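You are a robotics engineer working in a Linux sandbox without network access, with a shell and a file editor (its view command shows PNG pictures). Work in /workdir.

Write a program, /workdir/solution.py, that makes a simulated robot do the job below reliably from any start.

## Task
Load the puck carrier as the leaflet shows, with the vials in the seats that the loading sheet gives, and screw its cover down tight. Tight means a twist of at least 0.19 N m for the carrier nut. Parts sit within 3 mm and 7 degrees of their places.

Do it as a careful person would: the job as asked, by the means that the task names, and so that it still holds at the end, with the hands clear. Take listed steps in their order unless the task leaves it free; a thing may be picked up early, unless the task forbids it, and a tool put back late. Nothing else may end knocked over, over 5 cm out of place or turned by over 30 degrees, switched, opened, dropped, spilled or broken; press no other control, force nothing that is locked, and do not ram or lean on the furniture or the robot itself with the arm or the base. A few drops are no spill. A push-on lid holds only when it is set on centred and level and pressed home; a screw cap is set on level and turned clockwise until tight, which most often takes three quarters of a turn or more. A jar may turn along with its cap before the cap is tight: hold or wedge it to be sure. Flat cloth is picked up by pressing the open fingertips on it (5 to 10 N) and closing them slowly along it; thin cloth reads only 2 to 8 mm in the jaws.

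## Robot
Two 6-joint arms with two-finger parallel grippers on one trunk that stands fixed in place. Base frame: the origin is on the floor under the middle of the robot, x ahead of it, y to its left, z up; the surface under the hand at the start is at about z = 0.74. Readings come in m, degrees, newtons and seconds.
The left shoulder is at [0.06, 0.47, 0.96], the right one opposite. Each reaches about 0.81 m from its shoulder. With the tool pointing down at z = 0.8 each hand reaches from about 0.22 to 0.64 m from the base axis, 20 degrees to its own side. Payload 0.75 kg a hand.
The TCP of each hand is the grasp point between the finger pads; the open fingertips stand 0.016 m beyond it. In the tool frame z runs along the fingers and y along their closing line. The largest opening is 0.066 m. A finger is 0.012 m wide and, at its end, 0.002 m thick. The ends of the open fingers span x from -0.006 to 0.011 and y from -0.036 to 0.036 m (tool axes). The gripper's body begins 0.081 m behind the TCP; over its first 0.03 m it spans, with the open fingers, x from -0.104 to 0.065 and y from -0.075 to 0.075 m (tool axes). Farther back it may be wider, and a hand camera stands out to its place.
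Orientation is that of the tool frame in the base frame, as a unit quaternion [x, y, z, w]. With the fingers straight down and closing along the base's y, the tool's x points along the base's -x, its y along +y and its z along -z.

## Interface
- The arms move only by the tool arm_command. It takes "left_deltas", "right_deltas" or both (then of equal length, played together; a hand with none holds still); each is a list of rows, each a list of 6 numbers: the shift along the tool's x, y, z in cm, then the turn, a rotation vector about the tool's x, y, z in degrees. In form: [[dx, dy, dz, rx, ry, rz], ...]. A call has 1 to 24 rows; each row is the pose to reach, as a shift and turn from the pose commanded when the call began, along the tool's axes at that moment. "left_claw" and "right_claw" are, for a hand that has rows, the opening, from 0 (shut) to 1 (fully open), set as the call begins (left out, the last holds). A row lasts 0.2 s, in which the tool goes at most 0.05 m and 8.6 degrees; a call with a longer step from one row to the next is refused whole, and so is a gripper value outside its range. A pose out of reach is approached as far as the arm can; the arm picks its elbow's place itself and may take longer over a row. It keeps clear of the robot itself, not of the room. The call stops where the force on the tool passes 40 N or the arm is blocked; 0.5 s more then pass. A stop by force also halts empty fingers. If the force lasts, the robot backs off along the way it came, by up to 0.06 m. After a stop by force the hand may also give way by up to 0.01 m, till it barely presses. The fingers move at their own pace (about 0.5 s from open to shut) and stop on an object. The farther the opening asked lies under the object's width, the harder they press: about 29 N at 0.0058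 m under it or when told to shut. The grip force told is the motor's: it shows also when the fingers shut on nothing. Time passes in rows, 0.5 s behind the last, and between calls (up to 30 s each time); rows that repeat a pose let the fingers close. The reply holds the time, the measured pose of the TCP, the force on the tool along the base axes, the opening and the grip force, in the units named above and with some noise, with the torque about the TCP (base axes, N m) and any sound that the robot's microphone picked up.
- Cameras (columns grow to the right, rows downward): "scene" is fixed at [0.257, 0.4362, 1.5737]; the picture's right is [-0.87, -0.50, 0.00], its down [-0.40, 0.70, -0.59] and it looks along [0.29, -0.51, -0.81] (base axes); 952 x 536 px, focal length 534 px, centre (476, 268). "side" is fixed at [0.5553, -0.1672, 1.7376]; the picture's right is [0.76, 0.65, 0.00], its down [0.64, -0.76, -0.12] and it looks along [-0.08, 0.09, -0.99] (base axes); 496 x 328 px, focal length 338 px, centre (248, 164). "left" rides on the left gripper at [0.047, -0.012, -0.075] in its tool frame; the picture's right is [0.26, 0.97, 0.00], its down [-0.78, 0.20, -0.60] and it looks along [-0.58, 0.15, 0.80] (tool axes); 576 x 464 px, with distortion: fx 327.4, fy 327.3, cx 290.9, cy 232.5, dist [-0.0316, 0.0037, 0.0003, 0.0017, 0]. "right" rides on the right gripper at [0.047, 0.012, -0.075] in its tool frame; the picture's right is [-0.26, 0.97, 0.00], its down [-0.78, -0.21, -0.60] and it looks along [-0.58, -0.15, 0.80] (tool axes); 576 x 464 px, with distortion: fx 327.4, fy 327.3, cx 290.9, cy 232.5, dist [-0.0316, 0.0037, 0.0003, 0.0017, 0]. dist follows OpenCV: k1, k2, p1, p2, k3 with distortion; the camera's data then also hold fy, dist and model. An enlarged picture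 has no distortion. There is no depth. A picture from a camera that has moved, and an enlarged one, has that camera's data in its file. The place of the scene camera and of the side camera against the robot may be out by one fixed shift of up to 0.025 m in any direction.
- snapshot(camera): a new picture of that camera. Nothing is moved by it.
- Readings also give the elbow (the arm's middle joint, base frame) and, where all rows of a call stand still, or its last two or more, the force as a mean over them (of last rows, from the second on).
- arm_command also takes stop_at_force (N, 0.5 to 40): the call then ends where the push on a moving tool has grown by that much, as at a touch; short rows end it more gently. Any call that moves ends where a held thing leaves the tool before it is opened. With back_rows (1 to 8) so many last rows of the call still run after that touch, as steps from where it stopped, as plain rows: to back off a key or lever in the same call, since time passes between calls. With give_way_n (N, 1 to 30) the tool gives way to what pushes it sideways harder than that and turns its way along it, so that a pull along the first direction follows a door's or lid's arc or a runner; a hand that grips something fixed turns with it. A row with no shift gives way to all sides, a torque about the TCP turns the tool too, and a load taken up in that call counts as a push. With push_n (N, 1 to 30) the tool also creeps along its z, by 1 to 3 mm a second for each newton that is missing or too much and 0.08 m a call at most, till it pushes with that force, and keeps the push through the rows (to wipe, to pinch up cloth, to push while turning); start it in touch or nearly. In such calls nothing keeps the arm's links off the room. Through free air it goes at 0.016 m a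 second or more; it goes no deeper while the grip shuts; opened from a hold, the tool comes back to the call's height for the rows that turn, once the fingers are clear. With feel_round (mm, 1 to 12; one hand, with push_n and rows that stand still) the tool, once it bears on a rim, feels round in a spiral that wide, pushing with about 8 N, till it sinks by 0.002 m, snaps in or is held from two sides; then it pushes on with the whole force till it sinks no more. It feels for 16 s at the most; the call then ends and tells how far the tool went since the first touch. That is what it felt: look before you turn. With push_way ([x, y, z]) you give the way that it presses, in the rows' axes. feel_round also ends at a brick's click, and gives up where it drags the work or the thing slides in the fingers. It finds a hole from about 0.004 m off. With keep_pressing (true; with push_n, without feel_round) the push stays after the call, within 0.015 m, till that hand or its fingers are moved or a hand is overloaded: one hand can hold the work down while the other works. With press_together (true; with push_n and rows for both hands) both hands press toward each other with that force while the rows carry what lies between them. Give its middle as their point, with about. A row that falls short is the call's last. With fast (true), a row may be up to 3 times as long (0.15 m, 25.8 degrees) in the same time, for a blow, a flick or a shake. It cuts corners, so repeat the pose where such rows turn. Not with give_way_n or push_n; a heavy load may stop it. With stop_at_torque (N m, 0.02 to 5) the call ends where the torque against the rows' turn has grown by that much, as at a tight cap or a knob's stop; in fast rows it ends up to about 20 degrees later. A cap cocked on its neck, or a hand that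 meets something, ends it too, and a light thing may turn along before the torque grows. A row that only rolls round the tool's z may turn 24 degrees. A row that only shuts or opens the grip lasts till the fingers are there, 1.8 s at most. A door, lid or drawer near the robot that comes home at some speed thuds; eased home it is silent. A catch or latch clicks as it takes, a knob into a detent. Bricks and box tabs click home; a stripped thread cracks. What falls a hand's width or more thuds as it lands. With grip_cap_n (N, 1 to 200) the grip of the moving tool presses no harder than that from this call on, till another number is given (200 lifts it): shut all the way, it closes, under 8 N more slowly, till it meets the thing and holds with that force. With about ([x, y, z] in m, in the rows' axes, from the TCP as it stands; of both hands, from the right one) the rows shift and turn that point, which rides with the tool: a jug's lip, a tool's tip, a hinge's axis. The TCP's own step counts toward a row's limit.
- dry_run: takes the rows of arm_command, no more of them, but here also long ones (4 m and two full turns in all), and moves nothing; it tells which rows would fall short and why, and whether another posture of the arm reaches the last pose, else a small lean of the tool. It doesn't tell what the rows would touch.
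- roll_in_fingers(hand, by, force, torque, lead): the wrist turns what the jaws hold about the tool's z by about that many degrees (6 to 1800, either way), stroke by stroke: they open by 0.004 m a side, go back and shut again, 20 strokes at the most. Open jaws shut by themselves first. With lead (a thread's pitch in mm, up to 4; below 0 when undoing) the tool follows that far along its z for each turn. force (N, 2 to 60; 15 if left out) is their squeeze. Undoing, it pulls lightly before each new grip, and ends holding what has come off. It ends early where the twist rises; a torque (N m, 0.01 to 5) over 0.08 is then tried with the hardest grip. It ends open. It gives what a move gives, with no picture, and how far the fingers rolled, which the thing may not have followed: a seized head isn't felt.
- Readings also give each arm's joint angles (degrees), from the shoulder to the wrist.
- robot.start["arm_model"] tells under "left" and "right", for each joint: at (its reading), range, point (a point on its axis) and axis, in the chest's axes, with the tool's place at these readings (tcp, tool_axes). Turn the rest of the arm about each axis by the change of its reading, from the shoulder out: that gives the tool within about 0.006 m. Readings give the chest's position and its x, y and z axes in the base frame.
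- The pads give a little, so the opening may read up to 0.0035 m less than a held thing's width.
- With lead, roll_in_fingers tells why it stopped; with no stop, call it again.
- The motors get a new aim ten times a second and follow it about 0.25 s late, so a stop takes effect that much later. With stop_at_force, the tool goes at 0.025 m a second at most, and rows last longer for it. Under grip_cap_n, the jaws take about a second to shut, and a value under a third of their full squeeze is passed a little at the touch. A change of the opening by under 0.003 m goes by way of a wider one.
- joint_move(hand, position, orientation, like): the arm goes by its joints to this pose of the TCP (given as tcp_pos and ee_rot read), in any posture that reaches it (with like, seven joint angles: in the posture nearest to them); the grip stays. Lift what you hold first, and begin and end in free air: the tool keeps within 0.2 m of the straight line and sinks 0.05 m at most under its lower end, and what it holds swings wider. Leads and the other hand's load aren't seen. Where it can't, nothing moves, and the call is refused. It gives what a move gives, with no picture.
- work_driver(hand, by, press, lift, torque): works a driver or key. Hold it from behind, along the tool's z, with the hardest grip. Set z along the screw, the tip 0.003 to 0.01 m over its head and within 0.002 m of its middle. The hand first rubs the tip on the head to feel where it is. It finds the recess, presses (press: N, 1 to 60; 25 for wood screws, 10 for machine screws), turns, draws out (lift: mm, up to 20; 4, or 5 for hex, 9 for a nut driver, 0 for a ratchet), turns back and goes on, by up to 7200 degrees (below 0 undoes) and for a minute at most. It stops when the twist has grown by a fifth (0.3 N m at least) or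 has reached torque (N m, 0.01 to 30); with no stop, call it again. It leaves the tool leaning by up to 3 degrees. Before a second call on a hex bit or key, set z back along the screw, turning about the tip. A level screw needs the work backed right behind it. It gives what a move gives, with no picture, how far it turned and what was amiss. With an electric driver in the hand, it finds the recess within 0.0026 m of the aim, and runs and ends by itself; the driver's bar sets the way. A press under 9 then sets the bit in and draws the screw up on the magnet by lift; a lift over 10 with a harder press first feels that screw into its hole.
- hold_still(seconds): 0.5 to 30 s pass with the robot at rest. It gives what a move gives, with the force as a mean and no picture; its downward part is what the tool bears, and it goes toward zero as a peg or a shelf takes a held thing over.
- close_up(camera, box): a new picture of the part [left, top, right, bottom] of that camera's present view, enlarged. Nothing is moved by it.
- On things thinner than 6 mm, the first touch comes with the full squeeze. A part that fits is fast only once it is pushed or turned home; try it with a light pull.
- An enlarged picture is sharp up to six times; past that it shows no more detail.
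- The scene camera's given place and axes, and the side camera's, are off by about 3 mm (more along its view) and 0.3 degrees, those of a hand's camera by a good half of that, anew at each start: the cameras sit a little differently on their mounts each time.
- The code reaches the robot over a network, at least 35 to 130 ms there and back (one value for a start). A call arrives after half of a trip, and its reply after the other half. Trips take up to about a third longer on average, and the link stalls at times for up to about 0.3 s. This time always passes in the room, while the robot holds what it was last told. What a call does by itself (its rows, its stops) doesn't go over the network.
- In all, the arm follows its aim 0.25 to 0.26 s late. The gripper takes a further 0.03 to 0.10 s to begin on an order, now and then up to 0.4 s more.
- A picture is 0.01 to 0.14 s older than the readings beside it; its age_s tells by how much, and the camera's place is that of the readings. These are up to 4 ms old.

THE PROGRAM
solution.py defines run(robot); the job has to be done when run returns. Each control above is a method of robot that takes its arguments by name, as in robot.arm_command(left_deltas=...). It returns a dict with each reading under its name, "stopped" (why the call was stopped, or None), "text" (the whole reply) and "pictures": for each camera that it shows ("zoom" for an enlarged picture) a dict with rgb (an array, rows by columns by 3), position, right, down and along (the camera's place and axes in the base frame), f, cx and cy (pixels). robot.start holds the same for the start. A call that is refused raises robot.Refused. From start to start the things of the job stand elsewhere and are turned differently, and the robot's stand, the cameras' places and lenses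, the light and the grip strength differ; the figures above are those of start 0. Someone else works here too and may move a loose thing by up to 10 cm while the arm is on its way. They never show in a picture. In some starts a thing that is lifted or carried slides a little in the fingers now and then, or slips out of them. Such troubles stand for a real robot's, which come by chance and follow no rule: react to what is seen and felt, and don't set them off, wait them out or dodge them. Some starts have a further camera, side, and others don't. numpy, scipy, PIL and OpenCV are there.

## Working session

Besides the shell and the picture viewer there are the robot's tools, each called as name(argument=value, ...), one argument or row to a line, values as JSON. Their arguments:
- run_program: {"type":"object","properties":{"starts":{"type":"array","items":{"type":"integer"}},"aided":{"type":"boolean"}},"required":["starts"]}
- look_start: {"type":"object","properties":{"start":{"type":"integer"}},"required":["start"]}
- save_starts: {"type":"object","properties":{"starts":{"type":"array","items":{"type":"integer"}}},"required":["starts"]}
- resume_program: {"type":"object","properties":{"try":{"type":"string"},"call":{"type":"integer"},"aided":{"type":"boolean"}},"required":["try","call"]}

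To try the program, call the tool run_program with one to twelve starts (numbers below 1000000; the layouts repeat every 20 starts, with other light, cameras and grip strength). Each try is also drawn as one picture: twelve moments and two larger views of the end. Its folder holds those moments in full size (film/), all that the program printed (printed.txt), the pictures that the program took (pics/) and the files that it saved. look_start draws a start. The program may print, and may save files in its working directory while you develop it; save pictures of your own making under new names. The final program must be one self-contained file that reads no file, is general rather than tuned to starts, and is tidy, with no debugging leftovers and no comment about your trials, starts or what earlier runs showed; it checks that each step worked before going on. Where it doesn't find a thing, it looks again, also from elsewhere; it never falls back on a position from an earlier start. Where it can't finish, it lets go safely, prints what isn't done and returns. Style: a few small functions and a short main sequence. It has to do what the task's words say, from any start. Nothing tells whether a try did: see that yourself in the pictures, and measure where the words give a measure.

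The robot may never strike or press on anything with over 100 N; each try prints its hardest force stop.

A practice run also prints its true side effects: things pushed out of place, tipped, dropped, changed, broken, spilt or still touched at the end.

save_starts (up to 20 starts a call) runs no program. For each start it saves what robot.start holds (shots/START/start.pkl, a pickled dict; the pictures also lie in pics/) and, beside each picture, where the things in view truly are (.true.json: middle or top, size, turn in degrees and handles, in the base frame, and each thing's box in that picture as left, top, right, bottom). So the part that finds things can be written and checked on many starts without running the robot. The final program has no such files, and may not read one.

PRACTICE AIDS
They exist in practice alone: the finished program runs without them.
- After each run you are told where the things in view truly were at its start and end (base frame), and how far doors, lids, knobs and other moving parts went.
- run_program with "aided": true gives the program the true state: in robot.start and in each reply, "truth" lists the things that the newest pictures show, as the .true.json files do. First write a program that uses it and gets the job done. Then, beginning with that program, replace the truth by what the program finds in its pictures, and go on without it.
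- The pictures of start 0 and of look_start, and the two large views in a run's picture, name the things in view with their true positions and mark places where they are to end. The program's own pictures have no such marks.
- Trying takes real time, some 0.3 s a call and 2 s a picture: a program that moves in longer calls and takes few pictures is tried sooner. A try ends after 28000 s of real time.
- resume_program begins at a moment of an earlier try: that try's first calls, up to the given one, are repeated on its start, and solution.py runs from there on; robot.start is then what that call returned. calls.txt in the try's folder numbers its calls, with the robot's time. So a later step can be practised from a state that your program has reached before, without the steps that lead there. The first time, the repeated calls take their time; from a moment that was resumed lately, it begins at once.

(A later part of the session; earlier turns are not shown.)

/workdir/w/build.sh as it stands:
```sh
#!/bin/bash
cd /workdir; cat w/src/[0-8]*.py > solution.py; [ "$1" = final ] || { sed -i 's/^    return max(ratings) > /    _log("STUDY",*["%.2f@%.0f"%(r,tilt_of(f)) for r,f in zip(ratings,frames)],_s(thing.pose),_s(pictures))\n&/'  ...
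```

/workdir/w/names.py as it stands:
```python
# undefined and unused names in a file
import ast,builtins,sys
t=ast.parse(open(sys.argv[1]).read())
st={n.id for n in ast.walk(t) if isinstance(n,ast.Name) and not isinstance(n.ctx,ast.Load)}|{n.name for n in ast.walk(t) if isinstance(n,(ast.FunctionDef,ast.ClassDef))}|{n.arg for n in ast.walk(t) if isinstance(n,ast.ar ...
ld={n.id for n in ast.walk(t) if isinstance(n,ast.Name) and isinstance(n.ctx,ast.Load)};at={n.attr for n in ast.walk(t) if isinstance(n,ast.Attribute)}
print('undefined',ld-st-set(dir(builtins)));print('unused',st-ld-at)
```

```bash
cd /workdir && cat w/src/50_finding.py w/src/60_handling.py
```

```text
# ---------------------------------------------------------------- finding things

STRAIGHT_AHEAD = (500, 0)  # the middle of the first search, which covers the whole table
FAR_END = 680  # the hands reach no farther ahead
LEDGES = (6, 24, 42, 62)  # heights over the table near which a fallen thing may come to rest


def posture(thing, tilt):
    """The pose of a thing that rests at a tilt, its face over the origin and turned towards x."""
    tilted = pose(axes=turn("y", tilt)) @ pose(-UP * thing.face)
    return raised(tilted, -apply(tilted, thing.edges[:, :3])[:, 2].min())


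def resting_poses(thing, height):
    """Poses in which a thing may have come to rest under its last place, so high over the table."""
    ground = flat(*thing.crown[:2, 3], TABLE + height, yaw_of(thing.pose))
    return [ground @ posture(thing, tilt) for tilt in thing.tilts]


def on_leaflet(picture, frame):
    """Whether a place shows beyond the far end of the work, where the leaflet has drawings of the parts."""
    eye, ray = picture.pose[:3, 3], (frame - picture.pose)[:3, 3]
    return eye[0] + ray[0] * (TABLE + BOARD_TOP - eye[2]) / min(ray[2], -1) > FAR_END


def search(picture, thing, reach, swing):
    """Rated poses of a resting thing, the best first; one that is lost may rest at any height and tilt."""
    last, results = thing.pose, [(0.0, thing.pose)]
    for guesses in [resting_poses(thing, height) for height in LEDGES] if thing.lost else [[last]]:
        for guess in guesses:
            thing.pose, tilt = guess, 5 if lying(guess) else thing.radius / 50
            spread = (15, 15, 10, tilt, tilt) if picture.hands else (20, 20, 8, 0.3, 0.3)
            near = 30 if thing.slim and 15 < tilt_of(guess) < 60 else reach  # a vial leans only in its slot
            rating, seen = locate(picture, thing, near, swing, (*spread, 0.1 if thing.round else 10))
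            if not on_leaflet(picture, seen):
                results.append((rating, seen))
        if any(rating > GOOD for rating, _ in results):
            break
    thing.pose = last
    return sorted(results, key=lambda result: -result[0])


def survey(robot, thing, reach):
    """Poses round a thing's last one in which the fixed cameras seem to show it, the likeliest first."""
    rated, leads = [], []
    for camera in sorted({"scene", "side"} & set(robot.start["pictures"])):
        whole = Picture(robot.start["pictures"][camera])
        reply = robot.close_up(camera=camera, box=whole.box(thing.pose, reach + thing.radius))
        rated += search(Picture(reply["pictures"]["zoom"]), thing, reach, 180)
        if rated[0][0] > GOOD and not thing.lost:
            break
    for rating, seen in sorted(rated, key=lambda result: -result[0]):
        if rating > 0.8 * FOUND and all(norm((seen - lead)[:2, 3]) > 70 for lead in leads):
            leads.append(seen if thing.lost else flat(*seen[:2, 3], thing.pose[2, 3], yaw_of(seen)))
    return leads[:3] or [thing.pose]


def calibrate(hand):
    """Find how the hand's camera sits on its mount from the open fingers in its picture."""
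    fingers = make_fingers(hand.opening)
    for turned in (0, 25, -25):
        hand.move(hand.pose @ flat(0, 0, 0, turned))
        picture = hand.picture()
        picture.hands, results = (), []
        for x, y in itertools.product((-2, 2), repeat=2):
            fingers.pose = hand.pose @ flat(x, y, 0)
            results.append((fit([picture], fingers, (4, 4, 3, 0.15, 0.15, 0.15), slack=3), fingers.pose))
        rating, seen = max(results, key=lambda result: result[0])
        if rating > FOUND:
            hand.mount = inv(seen) @ picture.pose
            return
    raise Trouble(f"the {hand.side} camera does not show its fingers")


def look(hand, thing, reach=20, swing=6):
    """Update a resting thing's pose from where the hand is; give the picture, or None if unseen."""
    picture = hand.picture()
    rating, seen = search(picture, thing, reach, swing)[0]
    if rating < (GOOD if thing.slim else FOUND):  # the few edges of a slim thing may fit by chance
        return None
    thing.pose, thing.lost = seen if thing.round else hand.level(seen), False
    picture.pose = hand.pose @ hand.mount
    return picture


def viewpoint(hand, frame, distance, lean, aside=0):
    views = [backed(grasp(frame[:3, 3], hand.bearing(frame) + aside, more), distance) for more in range(lean, 60, 3)]
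    return next((view for view in views if hand.spare_reach(view) > 10), views[-1])


def study(hand, thing):
    """Look at a fallen thing from three sides, since one view may mislead; tell if they agree on its pose.

    A toppled thing may pass for an upright one but hardly the reverse, so a tilt has the benefit of the doubt.
    """
    def support(picture, frame):
        thing.pose = frame
        return locate(picture, thing, 30, 0, (15, 15, 10, 0.5, 0.5, 0.1))[0] + 0.02 * (1 - frame[2, 2])

    pictures, thing.lost = [], True
    for lean, aside in ((25, -45), (25, 45), (10, 0)):
        view = viewpoint(hand, thing.crown, 90, lean, aside)
        hand.travel(raised(view, max(TABLE + STUD_TOP + 24 - view[2, 3], 0)))
        pictures.append(hand.picture())
    frames = [thing.pose] + [frame for picture in pictures for _, frame in search(picture, thing, 100, 180)[:3]]
    ratings = [np.mean([support(picture, frame) for picture in pictures]) for frame in frames]
    thing.pose, thing.lost = frames[np.argmax(ratings)], False
    return max(ratings) > (FOUND + GOOD) / 2


def check_place(hand, thing, aside):
    """Tell whether a thing is near where it is thought to be, by looking from well above."""
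    lost = thing.lost
    hand.travel(viewpoint(hand, thing.crown, 100 + 0.5 * thing.radius, 5, aside))
    if not lost and look(hand, thing, 40, 12):
        return True
    return look(hand, thing, 120, 180) and (not (lost and thing.round) or study(hand, thing))


def find(hand, thing):
    """Look for a resting thing at its last place, from other sides and where the fixed cameras suggest."""
    last, lost = thing.pose, thing.lost
    leads = [last, thing.depot] if lost and thing.depot is not None else [last]
    for aside, reach in ((0, 0), (25, 130), (-25, 250), (0, 400)):
        if reach:
            hand.park()
            hand.other.park()
            leads = survey(hand.robot, thing, reach)
        for lead in leads:
            thing.pose = lead
            if check_place(hand.or_nearer(lead) if lost else hand, thing, aside):
                return
            thing.pose, thing.lost = last, lost
    raise Trouble(f"the {thing.name} is not to be seen")


def approach(hand, thing, hover, known=False):
    """Bring the hand to hover(), a pose by a resting thing, and see the thing from there."""
    for attempt in range(3):
        if attempt or not known:
            find(hand, thing)
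        for _ in range(3):
            hand.travel(hover())
            picture = look(hand, thing)
            if not picture:
                break
            if norm(step_of(inv(hand.pose) @ hover())) < 8:
                return picture
    raise Trouble(f"the hand does not get to the {thing.name}")


def read_colours(hand, thing, points):
    """The colours round some points of a thing, each seen alike from two viewpoints."""
    votes = [Counter() for _ in points]
    for distance, aside in ((190, 0), (225, 0), (210, -20), (210, 20), (170, 0)):
        picture = approach(hand, thing, lambda: viewpoint(hand, thing.pose, distance, 0, aside), any(votes))
        for point, vote in zip(points, votes):
            ring = arc(point, 2, 8)[:, :3]
            if in_sight(picture, thing, ring).all():
                vote[colour_of(np.median(picture.sample(picture.pixels(thing.pose, ring)), axis=0))] += 1
        if all(max(vote.values(), default=0) >= 2 for vote in votes):
            return [max(vote, key=vote.get) for vote in votes]
    raise Trouble(f"the colours on the {thing.name} cannot be made out")


def read_board(hand, board):
    """Note the vials that stand on the board, and give the sheet's (puck, seat, colour) entries."""
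    caps = [apply(slot, (0, 0, VIAL_TOP - 3)) for slot in SLOTS]
    dots = [apply(diagram, (*seat, 0)) for diagram in DIAGRAMS for seat in SEATS]
    rings = [apply(diagram, (32, 0, 0)) for diagram in DIAGRAMS]
    colours = iter(read_colours(hand, board, caps + dots + rings))
    caps, dots, rings = [[next(colours) for _ in points] for points in (caps, dots, rings)]
    if set(rings) != set(WELLS) or any(dots.count(colour) > caps.count(colour) for colour in dots if colour):
        raise Trouble("the sheet does not read as a load of these pucks and vials")
    for slot, colour in zip(SLOTS, caps):
        if colour:
            vial = make_vial(colour)
            vial.attach(board, slot)
            vial.depot = board.pose @ flat(0, -50, BOARD_TOP, 180)
    return [(*place, colour) for place, colour in zip(itertools.product(rings, SEATS), dots) if colour]


# ---------------------------------------------------------------- handling things

SETTLED = (0.5, 0.5, 0.3, 0.2, 0.2, 0.7)  # how unsure the pose of a thing is that sits in its place
BODY_CORNERS = [(65, 0, -64), (-104, 0, -81)]  # what comes lowest when a gripper leans either way


def clearance(tool, opening, things):
    """The least gap that a gripper's fingers, camera and body leave to the boards, to rods and to the cover."""
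    gaps = list(apply(tool, BODY_CORNERS)[:, 2] - TABLE - BOARD_TOP)
    for thing in things:
        bars = [(np.linspace((x, y, bottom), (x, y, top), 12), radius) for x, y, radius, bottom, top in thing.rods]
        for bar, radius in [(thing.edges[:, :3], 0)] if thing.name == "cover" else bars:
            points = apply(inv(tool) @ thing.pose, bar)
            to_camera = norm(points - np.clip(points, (51, -8, -81), (51, 8, -81)), axis=1) - 17
            to_body = np.maximum(points[:, 2] + 78, norm(points[:, :2], axis=1) - 130)
            gaps.append(np.min([finger_gap(points, opening), to_camera, to_body]) - radius)
    return min(gaps)


def leaning(hand, frame, least):
    """A grasp of a frame's origin that leans along its x no more than the arm's reach asks for."""
    tools = [frame @ grasp((0, 0, 0), 0, lean) for lean in range(least, 45, 4)]
    return next((tool for tool in tools if hand.spare_reach(tool) > 0), tools[-1])


def reach_for(hand, thing, grip, above, known):
    """Lower the open fingers round a thing to grip(), a pose of the tool; tell if they get there."""
    def hover():  # the camera of a hand that leans far sees the thing only from farther back
        tool = raised(grip(), above)
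        return pose(tool[:3, 2] * (5, 5, 0) * min(tilt_of(tool) - 140, 0)) @ tool

    approach(hand, thing.root(), hover, known)
    goal = grip()
    hand.grip(thing.width + 16)
    hand.move(raised(goal, above - 5))
    leeway = (hand.opening - thing.width) / 5
    shortfall = 10 if toppled(thing.pose) else 2.5  # beside a toppled thing the fingertips may meet the ground
    for height, within in ((above - 12, leeway), (7, leeway + 1), (0, 1.1)):
        target = apply(raised(goal, height), PINCH)
        hand.settle(PINCH, target, within)
        if norm(target - apply(hand.pose, PINCH)) > within + shortfall:
            return False
    return True


def take_hold(hand, thing, grip, above, known=False):
    if reach_for(hand, thing, grip, above, known):
        hand.grip(0)
    if not hand.spans(thing):
        raise Trouble(f"the fingers missed the {thing.name}")
    thing.tried.clear()


def let_go(hand, rise, gap=7):
    """Open the fingers a little, draw them up, and only then open them wide."""
    hand.grip(hand.opening + gap)
    hand.steer(PINCH, apply(hand.pose, PINCH) + UP * rise)
    hand.grip(WIDE_OPEN)


def pick_up(hand, thing, grip, known=False):
    if thing.parent is hand:
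        return
    take_hold(hand, thing, grip, 45 if tilt_of(thing.pose) > 60 else 28, known)
    thing.attach(hand)
    if thing.depot is None:
        thing.depot = thing.pose
    hand.steer(thing.local[:3, 3], thing.pose[:3, 3] + UP * 40, pace=4)
    if not hand.spans(thing):
        raise Trouble(f"the {thing.name} slipped from the fingers")


def set_down(hand, thing, tilt=0, tipped=0):
    """Lower a held thing by feel onto its depot and let go of it; if tipped further, it rights itself."""
    foot, place = thing.local[:3, 3], thing.depot @ posture(thing, tilt + tipped)
    hand.travel(raised(place, 25) @ inv(thing.local))
    for _ in range(12):
        left = hand.steer(foot, np.r_[place[:2, 3], thing.pose[2, 3] - 4])
        if left[2] < -2 and hand.force > 5:
            break
    hand.relax(left)
    thing.attach(None)
    thing.pose = thing.depot @ posture(thing, tilt)
    let_go(hand, 45, gap=16)


def stand_by(hand, thing, home, local, rank=0):
    """Post the idle hand where its camera has the freest view, or a lesser one, of a thing over its place."""
    def hidden(view):
        points, eye = apply(raised(place, 16), thing.edges[:, :3]), view @ hand.mount
        return round(6 * np.any([behind_rods(apply(inv(each.pose), points), (inv(each.pose) @ eye)[:3, 3], each.rods)
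                                 for each in home.root().family() if each is not thing], axis=0).mean())

    place, outward = home.pose @ local, -np.sign(hand.shoulder[1])
    views = [viewpoint(hand, raised(place, 10), 180, 24, outward * aside) @ pose((80, 0, 0))
             for aside in (0, 15, 30, 45)]
    hand.travel(sorted(views, key=hidden)[rank])


def watch(hand, home, thing):
    """A picture from the idle hand, with the camera placed by how the thing's home shows in it."""
    carrier = home.root()
    middle = pose((thing.pose + home.pose + carrier.pose)[:3, 3] / 3)
    picture = hand.picture(middle, max(thing.radius + 30, 90))
    rating, seen = search(picture, carrier, 45, 12)[0]
    if rating < FOUND:
        return None
    picture.pose = carrier.pose @ inv(seen) @ picture.pose
    believed = home.pose
    if fit([picture], home, SETTLED, slack=0.8, alone=True) > FOUND:
        picture.pose = believed @ inv(home.pose) @ picture.pose
    home.pose = believed
    return picture


def sight(hand, thing, home, blind):
    """Measure with both cameras where a thing is against its home, and tell whether it was seen.

    Blind means that the thing hides its home from the camera of the hand that holds it.
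    """
    own = None if blind else look(hand, home.root())
    if own:
        fit([own], home, SETTLED, slack=0.8, alone=True)
    pictures = [picture for picture in (own, watch(hand.other, home, thing)) if picture]
    for picture in pictures:
        picture.blockers += home.root().family()
    held, guess, results = thing.parent is hand, thing.local, [(FOUND, thing.pose)]
    reach = 30 if held and not own else 6
    for pivot in (0, 10, -10, 20, -20) if held else (0,):  # a held thing may have swung between the pads
        for picture in pictures:
            thing.local = pose(PINCH, turn("y", pivot)) @ pose(-PINCH) @ guess
            thing.pose = locate(picture, thing, reach, 10 * (not thing.round), (*[reach / 3] * 3, 3, 3, 3))[1]
            results.append((fit(pictures, thing, (2, 2, 2, 3, 3, 2)) - abs(pivot) / 300, thing.pose))
        rating, thing.pose = max(results, key=lambda result: result[0])
        if rating > GOOD:
            break
    return rating > FOUND


def sightings(hand, thing, home, local, blind=False):
    """Yield how a thing is shifted and turned against a pose on its home, as seen from post after post."""
    guess = thing.local
    for rank in range(3):
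        if rank:
            stand_by(hand.other, thing, home, local, rank)
        thing.local = guess
        if sight(hand, thing, home, blind):
            yield step_of(inv(home.pose @ local) @ thing.pose)


def offset(hand, thing, home, local, blind=False):
    """The first sighting of a thing that is held or is on its home."""
    if thing.parent is hand and not hand.spans(thing):
        raise Trouble(f"the {thing.name} slipped from the fingers")
    off = next(sightings(hand, thing, home, local, blind), None)
    if off is None:
        raise Trouble(f"the {thing.name} is not to be seen at its place")
    return off


def line_up(hand, thing, home, local, blind, turning):
    """Bring a held thing to a pose just over its home, checking by eye until it is there."""
    for _ in range(5):
        off, goal = offset(hand, thing, home, local, blind), home.pose @ local
        askew = norm(off[3:5]) > 2.2 if thing.round else norm(off[3:5]) > 1.3 or abs(off[5]) > 50 / thing.radius
        if askew and turning:
            hand.move(raised(goal, 6) @ inv(thing.local), pace=8)
        close = norm(off[:2]) < 2.5 and abs(off[2]) < 8 and not (askew and turning)
        hand.settle(thing.local[:3, 3], goal[:3, 3], 0.55 if close else 1.3)
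        if close:
            return


def ease_in(hand, thing, goal):
    """Lower a held thing in short steps through a pose where it may catch."""
    before = np.inf
    for _ in range(6):
        height = thing.pose[2, 3] - goal[2, 3]
        if height < -3:
            return
        hand.steer(thing.local[:3, 3], raised(goal, height - (3.5 if height < before - 1.2 else 1))[:3, 3])
        before = height


def get_through(hand, thing, home, mouth, blind, threaded):
    """Take a held thing past a point of its home where it may catch, and see that it got by."""
    for attempt in range(5):
        line_up(hand, thing, home, raised(mouth, 3), blind, turning=attempt or not threaded)
        ease_in(hand, thing, home.pose @ mouth)
        off = offset(hand, thing, home, mouth, blind)
        if off[2] < (-2.5 if hand.force > 10 else -0.8) and norm(off[3:5]) < (7 if thing.round else 2.6):
            return
        hand.settle(thing.local[:3, 3], raised(home.pose @ mouth, 7)[:3, 3], 3)
        if not thing.round:  # a wide thing that catches tips towards the side where it has room
            mouth = mouth @ pose((np.clip(off[4] / 4, -0.8, 0.8), 0, 0))
    raise Trouble(f"the {thing.name} does not go in")


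def put_in(hand, thing, home, local, mouths, blind=False):
    """Carry a held thing to its place on its home, by way of the points over it where it may catch."""
    stand_by(hand.other, thing, home, local)
    hand.travel(raised(home.pose @ local @ pose(mouths[0]), 20) @ inv(thing.local))
    for passed, mouth in enumerate(mouths):
        get_through(hand, thing, home, local @ pose(mouth), blind, threaded=passed)
    hand.push(thing.local[:3, 3], raised(home.pose @ local, -6)[:3, 3])


def sits(hand, thing, home, local):
    """Tell by eye whether a thing is down in its place."""
    thing.attach(home, local)
    return any(norm(off[:2]) < 3 and -5 < off[2] < 2.8 and norm(off[3:5]) < (6.5 if thing.round else 3.5)
               for off in sightings(hand, thing, home, local))


def leave(hand, thing, home, local):
    """Let go of a thing, draw the hand up and check that the thing sits in its place."""
    thing.attach(None)
    let_go(hand, 45)
    if not sits(hand, thing, home, local):
        thing.attach(None)
        raise Trouble(f"the {thing.name} does not sit in its place")


def draw_back(hand, unload=False):
    """After a trouble, note what the hand has lost, let go of what it does not carry, and lift it."""
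    for thing in hand.children:
        if not hand.spans(thing):
            thing.attach(None)
            thing.pose = resting_poses(thing, LEDGES[0])[0]
    rise = np.clip(TRAVEL_HEIGHT - hand.pose[2, 3], 0, 70)
    if not hand.children:
        return let_go(hand, rise)
    hand.steer(PINCH, apply(hand.pose, PINCH) + UP * rise)
    tilt = 90 * round(tilt_of(hand.children[0].pose) / 90)
    if unload or tilt:
        set_down(hand, hand.children[0], tilt)
```

```bash
cd /workdir && cat w/src/70_job.py w/src/80_run.py
```

```text
# ---------------------------------------------------------------- the steps

WORK_SPOT = np.array([325.0, 5.0])  # where both hands reach the whole carrier from above
LAY_BY = flat(515, -30, TABLE)  # between the boards, where the left hand can leave a vial for the right
ENDWISE = (90, 270)  # the headings at which the fingers take a lying vial end to end
LEAD_IN = 4.8  # how far the nut slides onto the stud before its thread begins
STROKE_END = 142
FIRM_TWIST, LEAST_TWIST = 0.28, 0.23  # N m as read, which includes the wrist's own friction


def pull_carrier(hand, carrier, spot):
    """Slide the carrier some way towards a spot, held low on its post with a pad facing the pull."""
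    def merit(tool):
        facing = abs(tool[:2, 1] @ unit(spot - carrier.pose[:2, 3]))
        askew = 0 if carrier.children else np.degrees(np.arccos(min(facing, 1)))
        return (min(clearance(tool, 26, carrier.family()), 5) + min(hand.spare_reach(tool) - 2, 0)
                - askew / 8 + tilt_of(tool) / 10 - apply(tool, PINCH)[2] / 2.5)

    def grip():
        headings = hand.bearing(carrier.pose) + np.arange(-45, 46, 5) * (2 if carrier.children else 1)
        heights = [DECK + 28] if carrier.children else [DECK + 12, DECK + 28]
        return max((flat(*carrier.pose[:3, 3], heading) @ grasp((2, 0, z), 0, lean)
                    for z in heights for heading in headings for lean in range(10, 63, 4)), key=merit)

    take_hold(hand, carrier, grip, 70)
    way, held = spot - carrier.pose[:2, 3], inv(hand.pose) @ carrier.pose
    hand.push(PINCH, apply(hand.pose, PINCH) + np.r_[unit(way) * (min(norm(way), 120) + 30), 0], pace=7)
    carrier.pose = flat(*(hand.pose @ held)[:2, 3], TABLE, yaw_of(hand.pose @ held))
    let_go(hand, 70, gap=16)
    if not look(hand, carrier, 25, 60):
        find(hand, carrier)


def needs_drawing(carrier, within=45):
    """Whether the carrier is off the work spot and its post, not yet under the cover, can be gripped."""
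    return norm(WORK_SPOT - carrier.pose[:2, 3]) > within and all(part.name != "cover" for part in carrier.children)


def draw_near(hand, carrier, lane=WORK_SPOT[1], within=45):
    """Slide the carrier, hand over hand, along the lane between the boards to the work spot."""
    for _ in range(8):
        if not needs_drawing(carrier, within):
            return
        if carrier.pose[0, 3] > 500:
            hand = hand.or_nearer(carrier.pose)
        hand.other.park()
        pull_carrier(hand, carrier, np.array([WORK_SPOT[0] + 50, lane]) if carrier.pose[0, 3] > 450 else WORK_SPOT)
        hand = hand.other
    raise Trouble("the carrier does not come within reach")


def load_puck(hand, puck, carrier, well):
    def strain(held):
        return max(abs(hand.swing(place @ held) + 20) for place in (puck.pose, carrier.pose @ well))

    holds = [grasp(puck.waist, heading, 8) for heading in (0, 180)]
    pick_up(hand, puck, lambda: puck.pose @ min(holds, key=strain))
    mouths = [(x, 0, z - WELL_FLOOR) for x, z in ((-2.5, PIN_TOP), (-0.5, POST_TOP), (0.3, DECK))]
    put_in(hand, puck, carrier, well, mouths, blind=True)
    leave(hand, puck, carrier, well)


def load_vial(hand, vial, puck, seat):
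    def grip():
        vial.pose = flat(*vial.pose[:3, 3], hand.bearing(vial.pose))
        return leaning(hand, vial.pose @ pose(vial.waist), 20)

    def merit(local):
        tool = puck.pose @ local @ inv(vial.local)
        return (min(clearance(tool, 18, puck.root().family()), 6) + min(hand.spare_reach(raised(tool, 90)), 0)
                - abs(hand.swing(tool)) / 40)

    pick_up(hand, vial, grip, known=True)
    ahead = hand.bearing(puck.pose @ seat) - yaw_of(puck.pose)
    local = max((seat @ flat(0, 0, 0, ahead + aside) for aside in range(-80, 61, 10)), key=merit)
    stand_by(hand.other, vial, puck, seat)
    approach(hand, puck.root(), lambda: raised(puck.pose @ local, STUD_TOP - 4) @ inv(vial.local), known=True)
    put_in(hand, vial, puck, local, [UP * (PUCK_TOP - SEAT_FLOOR)])
    leave(hand, vial, puck, local)


def fallen_grip(thing, share, heading, lean):
    """A grasp of a toppled thing at a share of the way to its waist; the heading counts from that of its top."""
    capward = yaw_of(thing.pose @ flat(0, 0, 0, 90)) - 90
    x, y, z = apply(thing.pose, thing.waist * share)
    ground = apply(thing.pose, thing.edges[:, :3])[:, 2].min()
    return grasp((x, y, max(z - 2, ground + 7) + abs(lean) / 15), capward + heading, lean)


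def can_right(thing, tool):
    """Whether a thing could be stood on its depot in this hold."""
    return clearance(thing.depot @ inv(thing.pose) @ tool, 0, []) > 8


def choose_hold(hand, thing, neighbours, least_lean):
    """The share, heading and lean for taking a fallen thing, if possible unlike those tried in vain."""
    def merit(hold):
        tool, endwise = fallen_grip(thing, *hold), hold[1] in ENDWISE
        room, swing = clearance(tool, (VIAL_TOP if endwise else thing.width) + 16, neighbours), abs(hand.swing(tool))
        margins = (room - 4, hand.spare_reach(tool) - 5, hand.wrist_bend(tool) - 12, 120 - swing)
        likeness = sum(np.sum(abs(np.subtract(hold, other)) < (0.1, 1, 20)) for other in thing.tried)
        return (np.minimum(margins, 0).sum() - swing / 40 + tilt_of(tool) / 10 - 5 * likeness
                + (-3 if endwise else 6 * can_right(thing, tool)))

    prone = thing.slim and 60 < tilt_of(thing.pose) < 120
    headings = (0, 180) if lying(thing.pose) else range(-80, 81, 40)
    holds = list(itertools.product((0.6, 1, 0.2) if prone else (1,), headings, range(least_lean, 45, 4)))
    if prone:
        holds += itertools.product((0.6,), ENDWISE, range(-24, 45, 4))
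    thing.tried.append(max(holds, key=merit))
    return thing.tried[-1]


def fetch(hand, vial, hold, place):
    """Move a lying vial to a place where it is easier to get at; held end to end, any lean will do there."""
    held, heading = copy(vial), hold[1]
    held.width = VIAL_TOP if heading in ENDWISE else vial.width
    held.depot = flat(*place[:3, 3], hand.bearing(place) - heading)
    pick_up(hand, held, lambda: fallen_grip(held, *hold), known=True)
    if heading in ENDWISE:
        tool = leaning(hand, held.depot @ flat(0, 0, 40, heading), 10)
        held.local[:3, :3] = (inv(tool) @ held.depot @ posture(held, 90))[:3, :3]
    set_down(hand, held, 90)
    vial.pose = held.pose


def stand_up(hand, thing, neighbours):
    """Set a fallen thing upright on its depot, if need be hold by hold; one that is hard to get at is only fetched."""
    inverted, tipped = tilt_of(thing.pose) > 135, 10 * (toppled(thing.pose) and not thing.slim)
    if inverted or not toppled(thing.pose):
        thing.pose = pose(thing.pose[:3, 3], turn("yz", (180 * inverted, hand.bearing(thing.pose))))
    if thing.slim and hand.or_nearer(thing.pose) is hand.other:
        return fetch(hand.other, thing, choose_hold(hand.other, thing, neighbours, 32), LAY_BY)
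    hold, on_end = choose_hold(hand, thing, neighbours, -24), not lying(thing.pose)
    if hold[1] in ENDWISE:
        return fetch(hand, thing, hold, thing.depot)
    pick_up(hand, thing, lambda: fallen_grip(thing, *hold), known=True)
    if on_end:
        thing.local = thing.local @ flat(0, 0, 0, -hold[1] if inverted else hold[1])
    if not can_right(thing, hand.pose):
        for tilt in (180, 90) if inverted else (90,):
            set_down(hand, thing, tilt, tipped * (inverted and tilt == 90))
            pick_up(hand, thing, lambda: fallen_grip(thing, 0.95, 0, -38), known=True)
    thing.local = thing.local @ flat(0, 0, 0, 180 * (thing.local[1, 1] < 0))
    set_down(hand, thing, tipped=tipped)


def fit_cover(hand, cover, carrier, local):
    def handy_end(frame):
        return flat(0, 0, 0, 180 * (abs(wrap(yaw_of(frame) - hand.bearing(frame) + 30)) > 90))

    def grip():
        cover.pose = cover.pose @ handy_end(cover.pose)
        return leaning(hand, cover.pose @ pose(cover.waist), 20)

    pick_up(hand, cover, grip)
    carrier.faint, carrier.fading = cover.faint, 0.7  # from now on it shows through the cover
    local = local @ handy_end(carrier.pose)
    put_in(hand, cover, carrier, local, [UP * (z - POST_TOP) for z in (STUD_TOP, PIN_TOP - 2)])
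    leave(hand, cover, carrier, local)


def nut_grip(hand, nut):
    nut.pose = flat(*nut.pose[:3, 3], hand.bearing(nut.pose))
    return nut.pose @ grasp(nut.waist, 0, 0)


def set_nut(hand, nut, carrier, local):
    """Set the nut level on its stud and start its thread."""
    pick_up(hand, nut, lambda: nut_grip(hand, nut))
    local = local @ flat(0, 0, 0, hand.other.bearing(carrier.pose) - 170 - yaw_of(carrier.pose))
    put_in(hand, nut, carrier, local, [UP * LEAD_IN])
    hand.roll(STROKE_END - hand.joints[5], 12, sink=2, stop_at_torque=0.12)
    nut.attach(None)
    hand.grip(44)
    hand.roll(-hand.joints[5], 23)
    leave(hand, nut, carrier, local)


def tighten(hand):
    """Turn on in small steps until the twist is firm; give the greatest twist that lasted."""
    greatest = before = 0
    for _ in range(7):
        twist = hand.roll(4, 5)[f"{hand.side}_moment"][2]
        greatest, before = max(greatest, (before + twist) / 2), twist
        if greatest > FIRM_TWIST:
            break
    return greatest


def screw_down(hand, nut, carrier):
    """Run the nut down its stud stroke by stroke, until two strokes have found it tight on the cover."""
    seat, twists = flat(0, 0, POST_TOP + COVER_TOP), [0]
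    stand_by(hand.other, nut, carrier, seat)
    reach_for(hand, nut, lambda: nut_grip(hand, nut), 28, known=True)
    for _ in range(18):
        hand.grip(44)
        hand.roll(7 * len(twists) - STROKE_END - hand.joints[5], 23)
        height = offset(hand, nut, carrier, seat)[2]
        hand.settle(PINCH, apply(nut.pose, nut.waist), 1)
        hand.grip(0)
        if not hand.roll(STROKE_END - hand.joints[5], 12, sink=2, stop_at_torque=0.12)["stopped"]:
            continue
        if height > 2.8:
            hand.roll(-STROKE_END - hand.joints[5], 12)
            continue
        twists.append(tighten(hand))
        if sorted(twists)[-2] > (FIRM_TWIST if len(twists) < 6 else LEAST_TWIST):
            let_go(hand, 45)
            if sits(hand, nut, carrier, seat):
                return
            break
    raise Trouble("the nut does not get tight on the cover")


# ---------------------------------------------------------------- the job

def persist(hand, step, regain=None):
    """Carry out a step; after a trouble draw the hands back, regain the overview and begin it anew."""
    for attempt in range(8):
        try:
            if attempt:
                draw_back(hand, unload=attempt > 1)
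                draw_back(hand.other)
            if attempt and regain:
                regain()
            return step()
        except (Trouble, hand.robot.Refused) as trouble:
            print(f"Trouble: {trouble}.")
    raise Trouble("a step fails again and again")


def back_in_slot(hand, vial, board, slot):
    vial.attach(board, slot)
    picture = approach(hand, board, lambda: viewpoint(hand, vial.crown, 60, 5), known=True)
    return fit([picture], vial, (0.5, 0.5, 0.5, 2, 2, 0.1)) > GOOD


def retrieve(hand, thing, neighbours):
    """Find a thing that may have fallen and get it to stand upright; the nut must stand free, on its depot."""
    is_nut = thing.name == "nut"
    thing.twins = [other for other in neighbours if other.name.endswith("puck" if is_nut else thing.name)]
    for _ in range(5):
        thing.lost = True
        find(hand, thing)
        if not toppled(thing.pose) and not (is_nut and norm((thing.pose - thing.depot)[:2, 3]) > 30):
            return
        stand_up(hand, thing, neighbours)
    raise Trouble(f"the {thing.name} is not to be seen upright")


def install(step, hand, thing, home, local):
    """Get a thing into its place on its home, though it may slip or things may be moved."""
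    def attempt():
        draw_near(hand, carrier)
        if thing.parent is not home:
            step(hand, thing, home, local)

    def regain():
        if hand.children:
            find(hand.other, carrier)
            if not needs_drawing(carrier):
                return
            set_down(hand, thing)
        last_seen = thing.pose
        arrived = norm((last_seen - home.pose @ local)[:2, 3]) < 30
        find(hand, carrier)
        draw_near(hand, carrier)
        if arrived:
            stand_by(hand.other, thing, home, local)
            find(hand, carrier)
        if (arrived and sits(hand, thing, home, local)) or (board and back_in_slot(hand, thing, board, slot)):
            return
        thing.attach(None)
        thing.pose = last_seen
        retrieve(hand, thing, neighbours)

    carrier, board, slot = home.root(), thing.parent, thing.local
    neighbours = [other for other in thing.root().family() + carrier.family() if other is not thing]
    persist(hand, attempt, regain)


def take_stock(robot):
    """The parts, placed roughly by the fixed cameras; the faint ones are sought beside the pucks."""
    def place(thing, near, height, reach):
        thing.pose = flat(*np.mean([other.pose[:2, 3] for other in near] or [STRAIGHT_AHEAD], axis=0), TABLE + height)
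        thing.pose = survey(robot, thing, reach)[0]
        return thing

    carrier, board = place(make_carrier(), [], 0, 400), place(make_board(), [], 0, 400)
    pucks = {colour: place(make_puck(colour), [], BOARD_TOP, 400) for colour in WELLS}
    cover = place(make_cover(), pucks.values(), BOARD_TOP + 7, 200)
    nut = place(make_nut(), [cover, *pucks.values()], BOARD_TOP, 110)
    return carrier, board, pucks, cover, nut


def load_carrier(robot, left, right):
    """Do the job, yielding the name of each stage as it is done."""
    for hand in (left, right):
        hand.park()
        calibrate(hand)
    carrier, board, pucks, cover, nut = take_stock(robot)
    entries = persist(right, lambda: read_board(right, board))
    persist(right, lambda: draw_near(right, carrier, (board.pose[1, 3] + nut.pose[1, 3]) / 2, within=22))
    for colour, puck in pucks.items():
        install(load_puck, left, puck, carrier, WELLS[colour])
    yield "pucks"
    for puck, seat, colour in entries:
        vial = next(vial for vial in board.children if vial.name == f"{colour} vial")
        install(load_vial, right, vial, pucks[puck], flat(*seat, SEAT_FLOOR))
    yield "vials"
    persist(left, lambda: find(left, carrier))
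    install(fit_cover, left, cover, carrier, flat(0, 0, POST_TOP))
    yield "cover"
    vacant = max((puck.depot for puck in pucks.values()), key=lambda place: norm(place[:2, 3] - WORK_SPOT))
    nut.depot = flat(*vacant[:3, 3], left.bearing(vacant) - 90)
    install(set_nut, left, nut, carrier, flat(0, 0, STUD_TOP - LEAD_IN))
    persist(left, lambda: screw_down(left, nut, carrier))
    yield "nut"


def run(robot):
    left, right = Hand(robot, "left"), Hand(robot, "right")
    left.other, right.other = right, left
    to_do = ["pucks", "vials", "cover", "nut"]
    try:
        for stage in load_carrier(robot, left, right):
            to_do.remove(stage)
        print("The carrier is loaded and its nut is tight.")
    except (Trouble, robot.Refused) as trouble:
        print(f"Giving up, since {trouble}. Not done: {', '.join(to_do)}.")
    for hand in (left, right):
        with suppress(Trouble, robot.Refused):
            draw_back(hand, unload=True)
            hand.park()
```

```bash
cd /workdir && rm -rf w/src_039 && cp -r w/src w/src_039 && w/build.sh final && cp solution.py w/final_039.py && grep -n '_log\|DEV\|truth\|open(' solution.py; python3 w/names.py solution.py; awk 'length>120' solution.py | wc -l; wc -l solution.py; tail -5 solution.py
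```

```text
undefined set()
unused {'__init__', 'run', '_'}
0
1504 solution.py
        print(f"Giving up, since {trouble}. Not done: {', '.join(to_do)}.")
    for hand in (left, right):
        with suppress(Trouble, robot.Refused):
            draw_back(hand, unload=True)
            hand.park()
```

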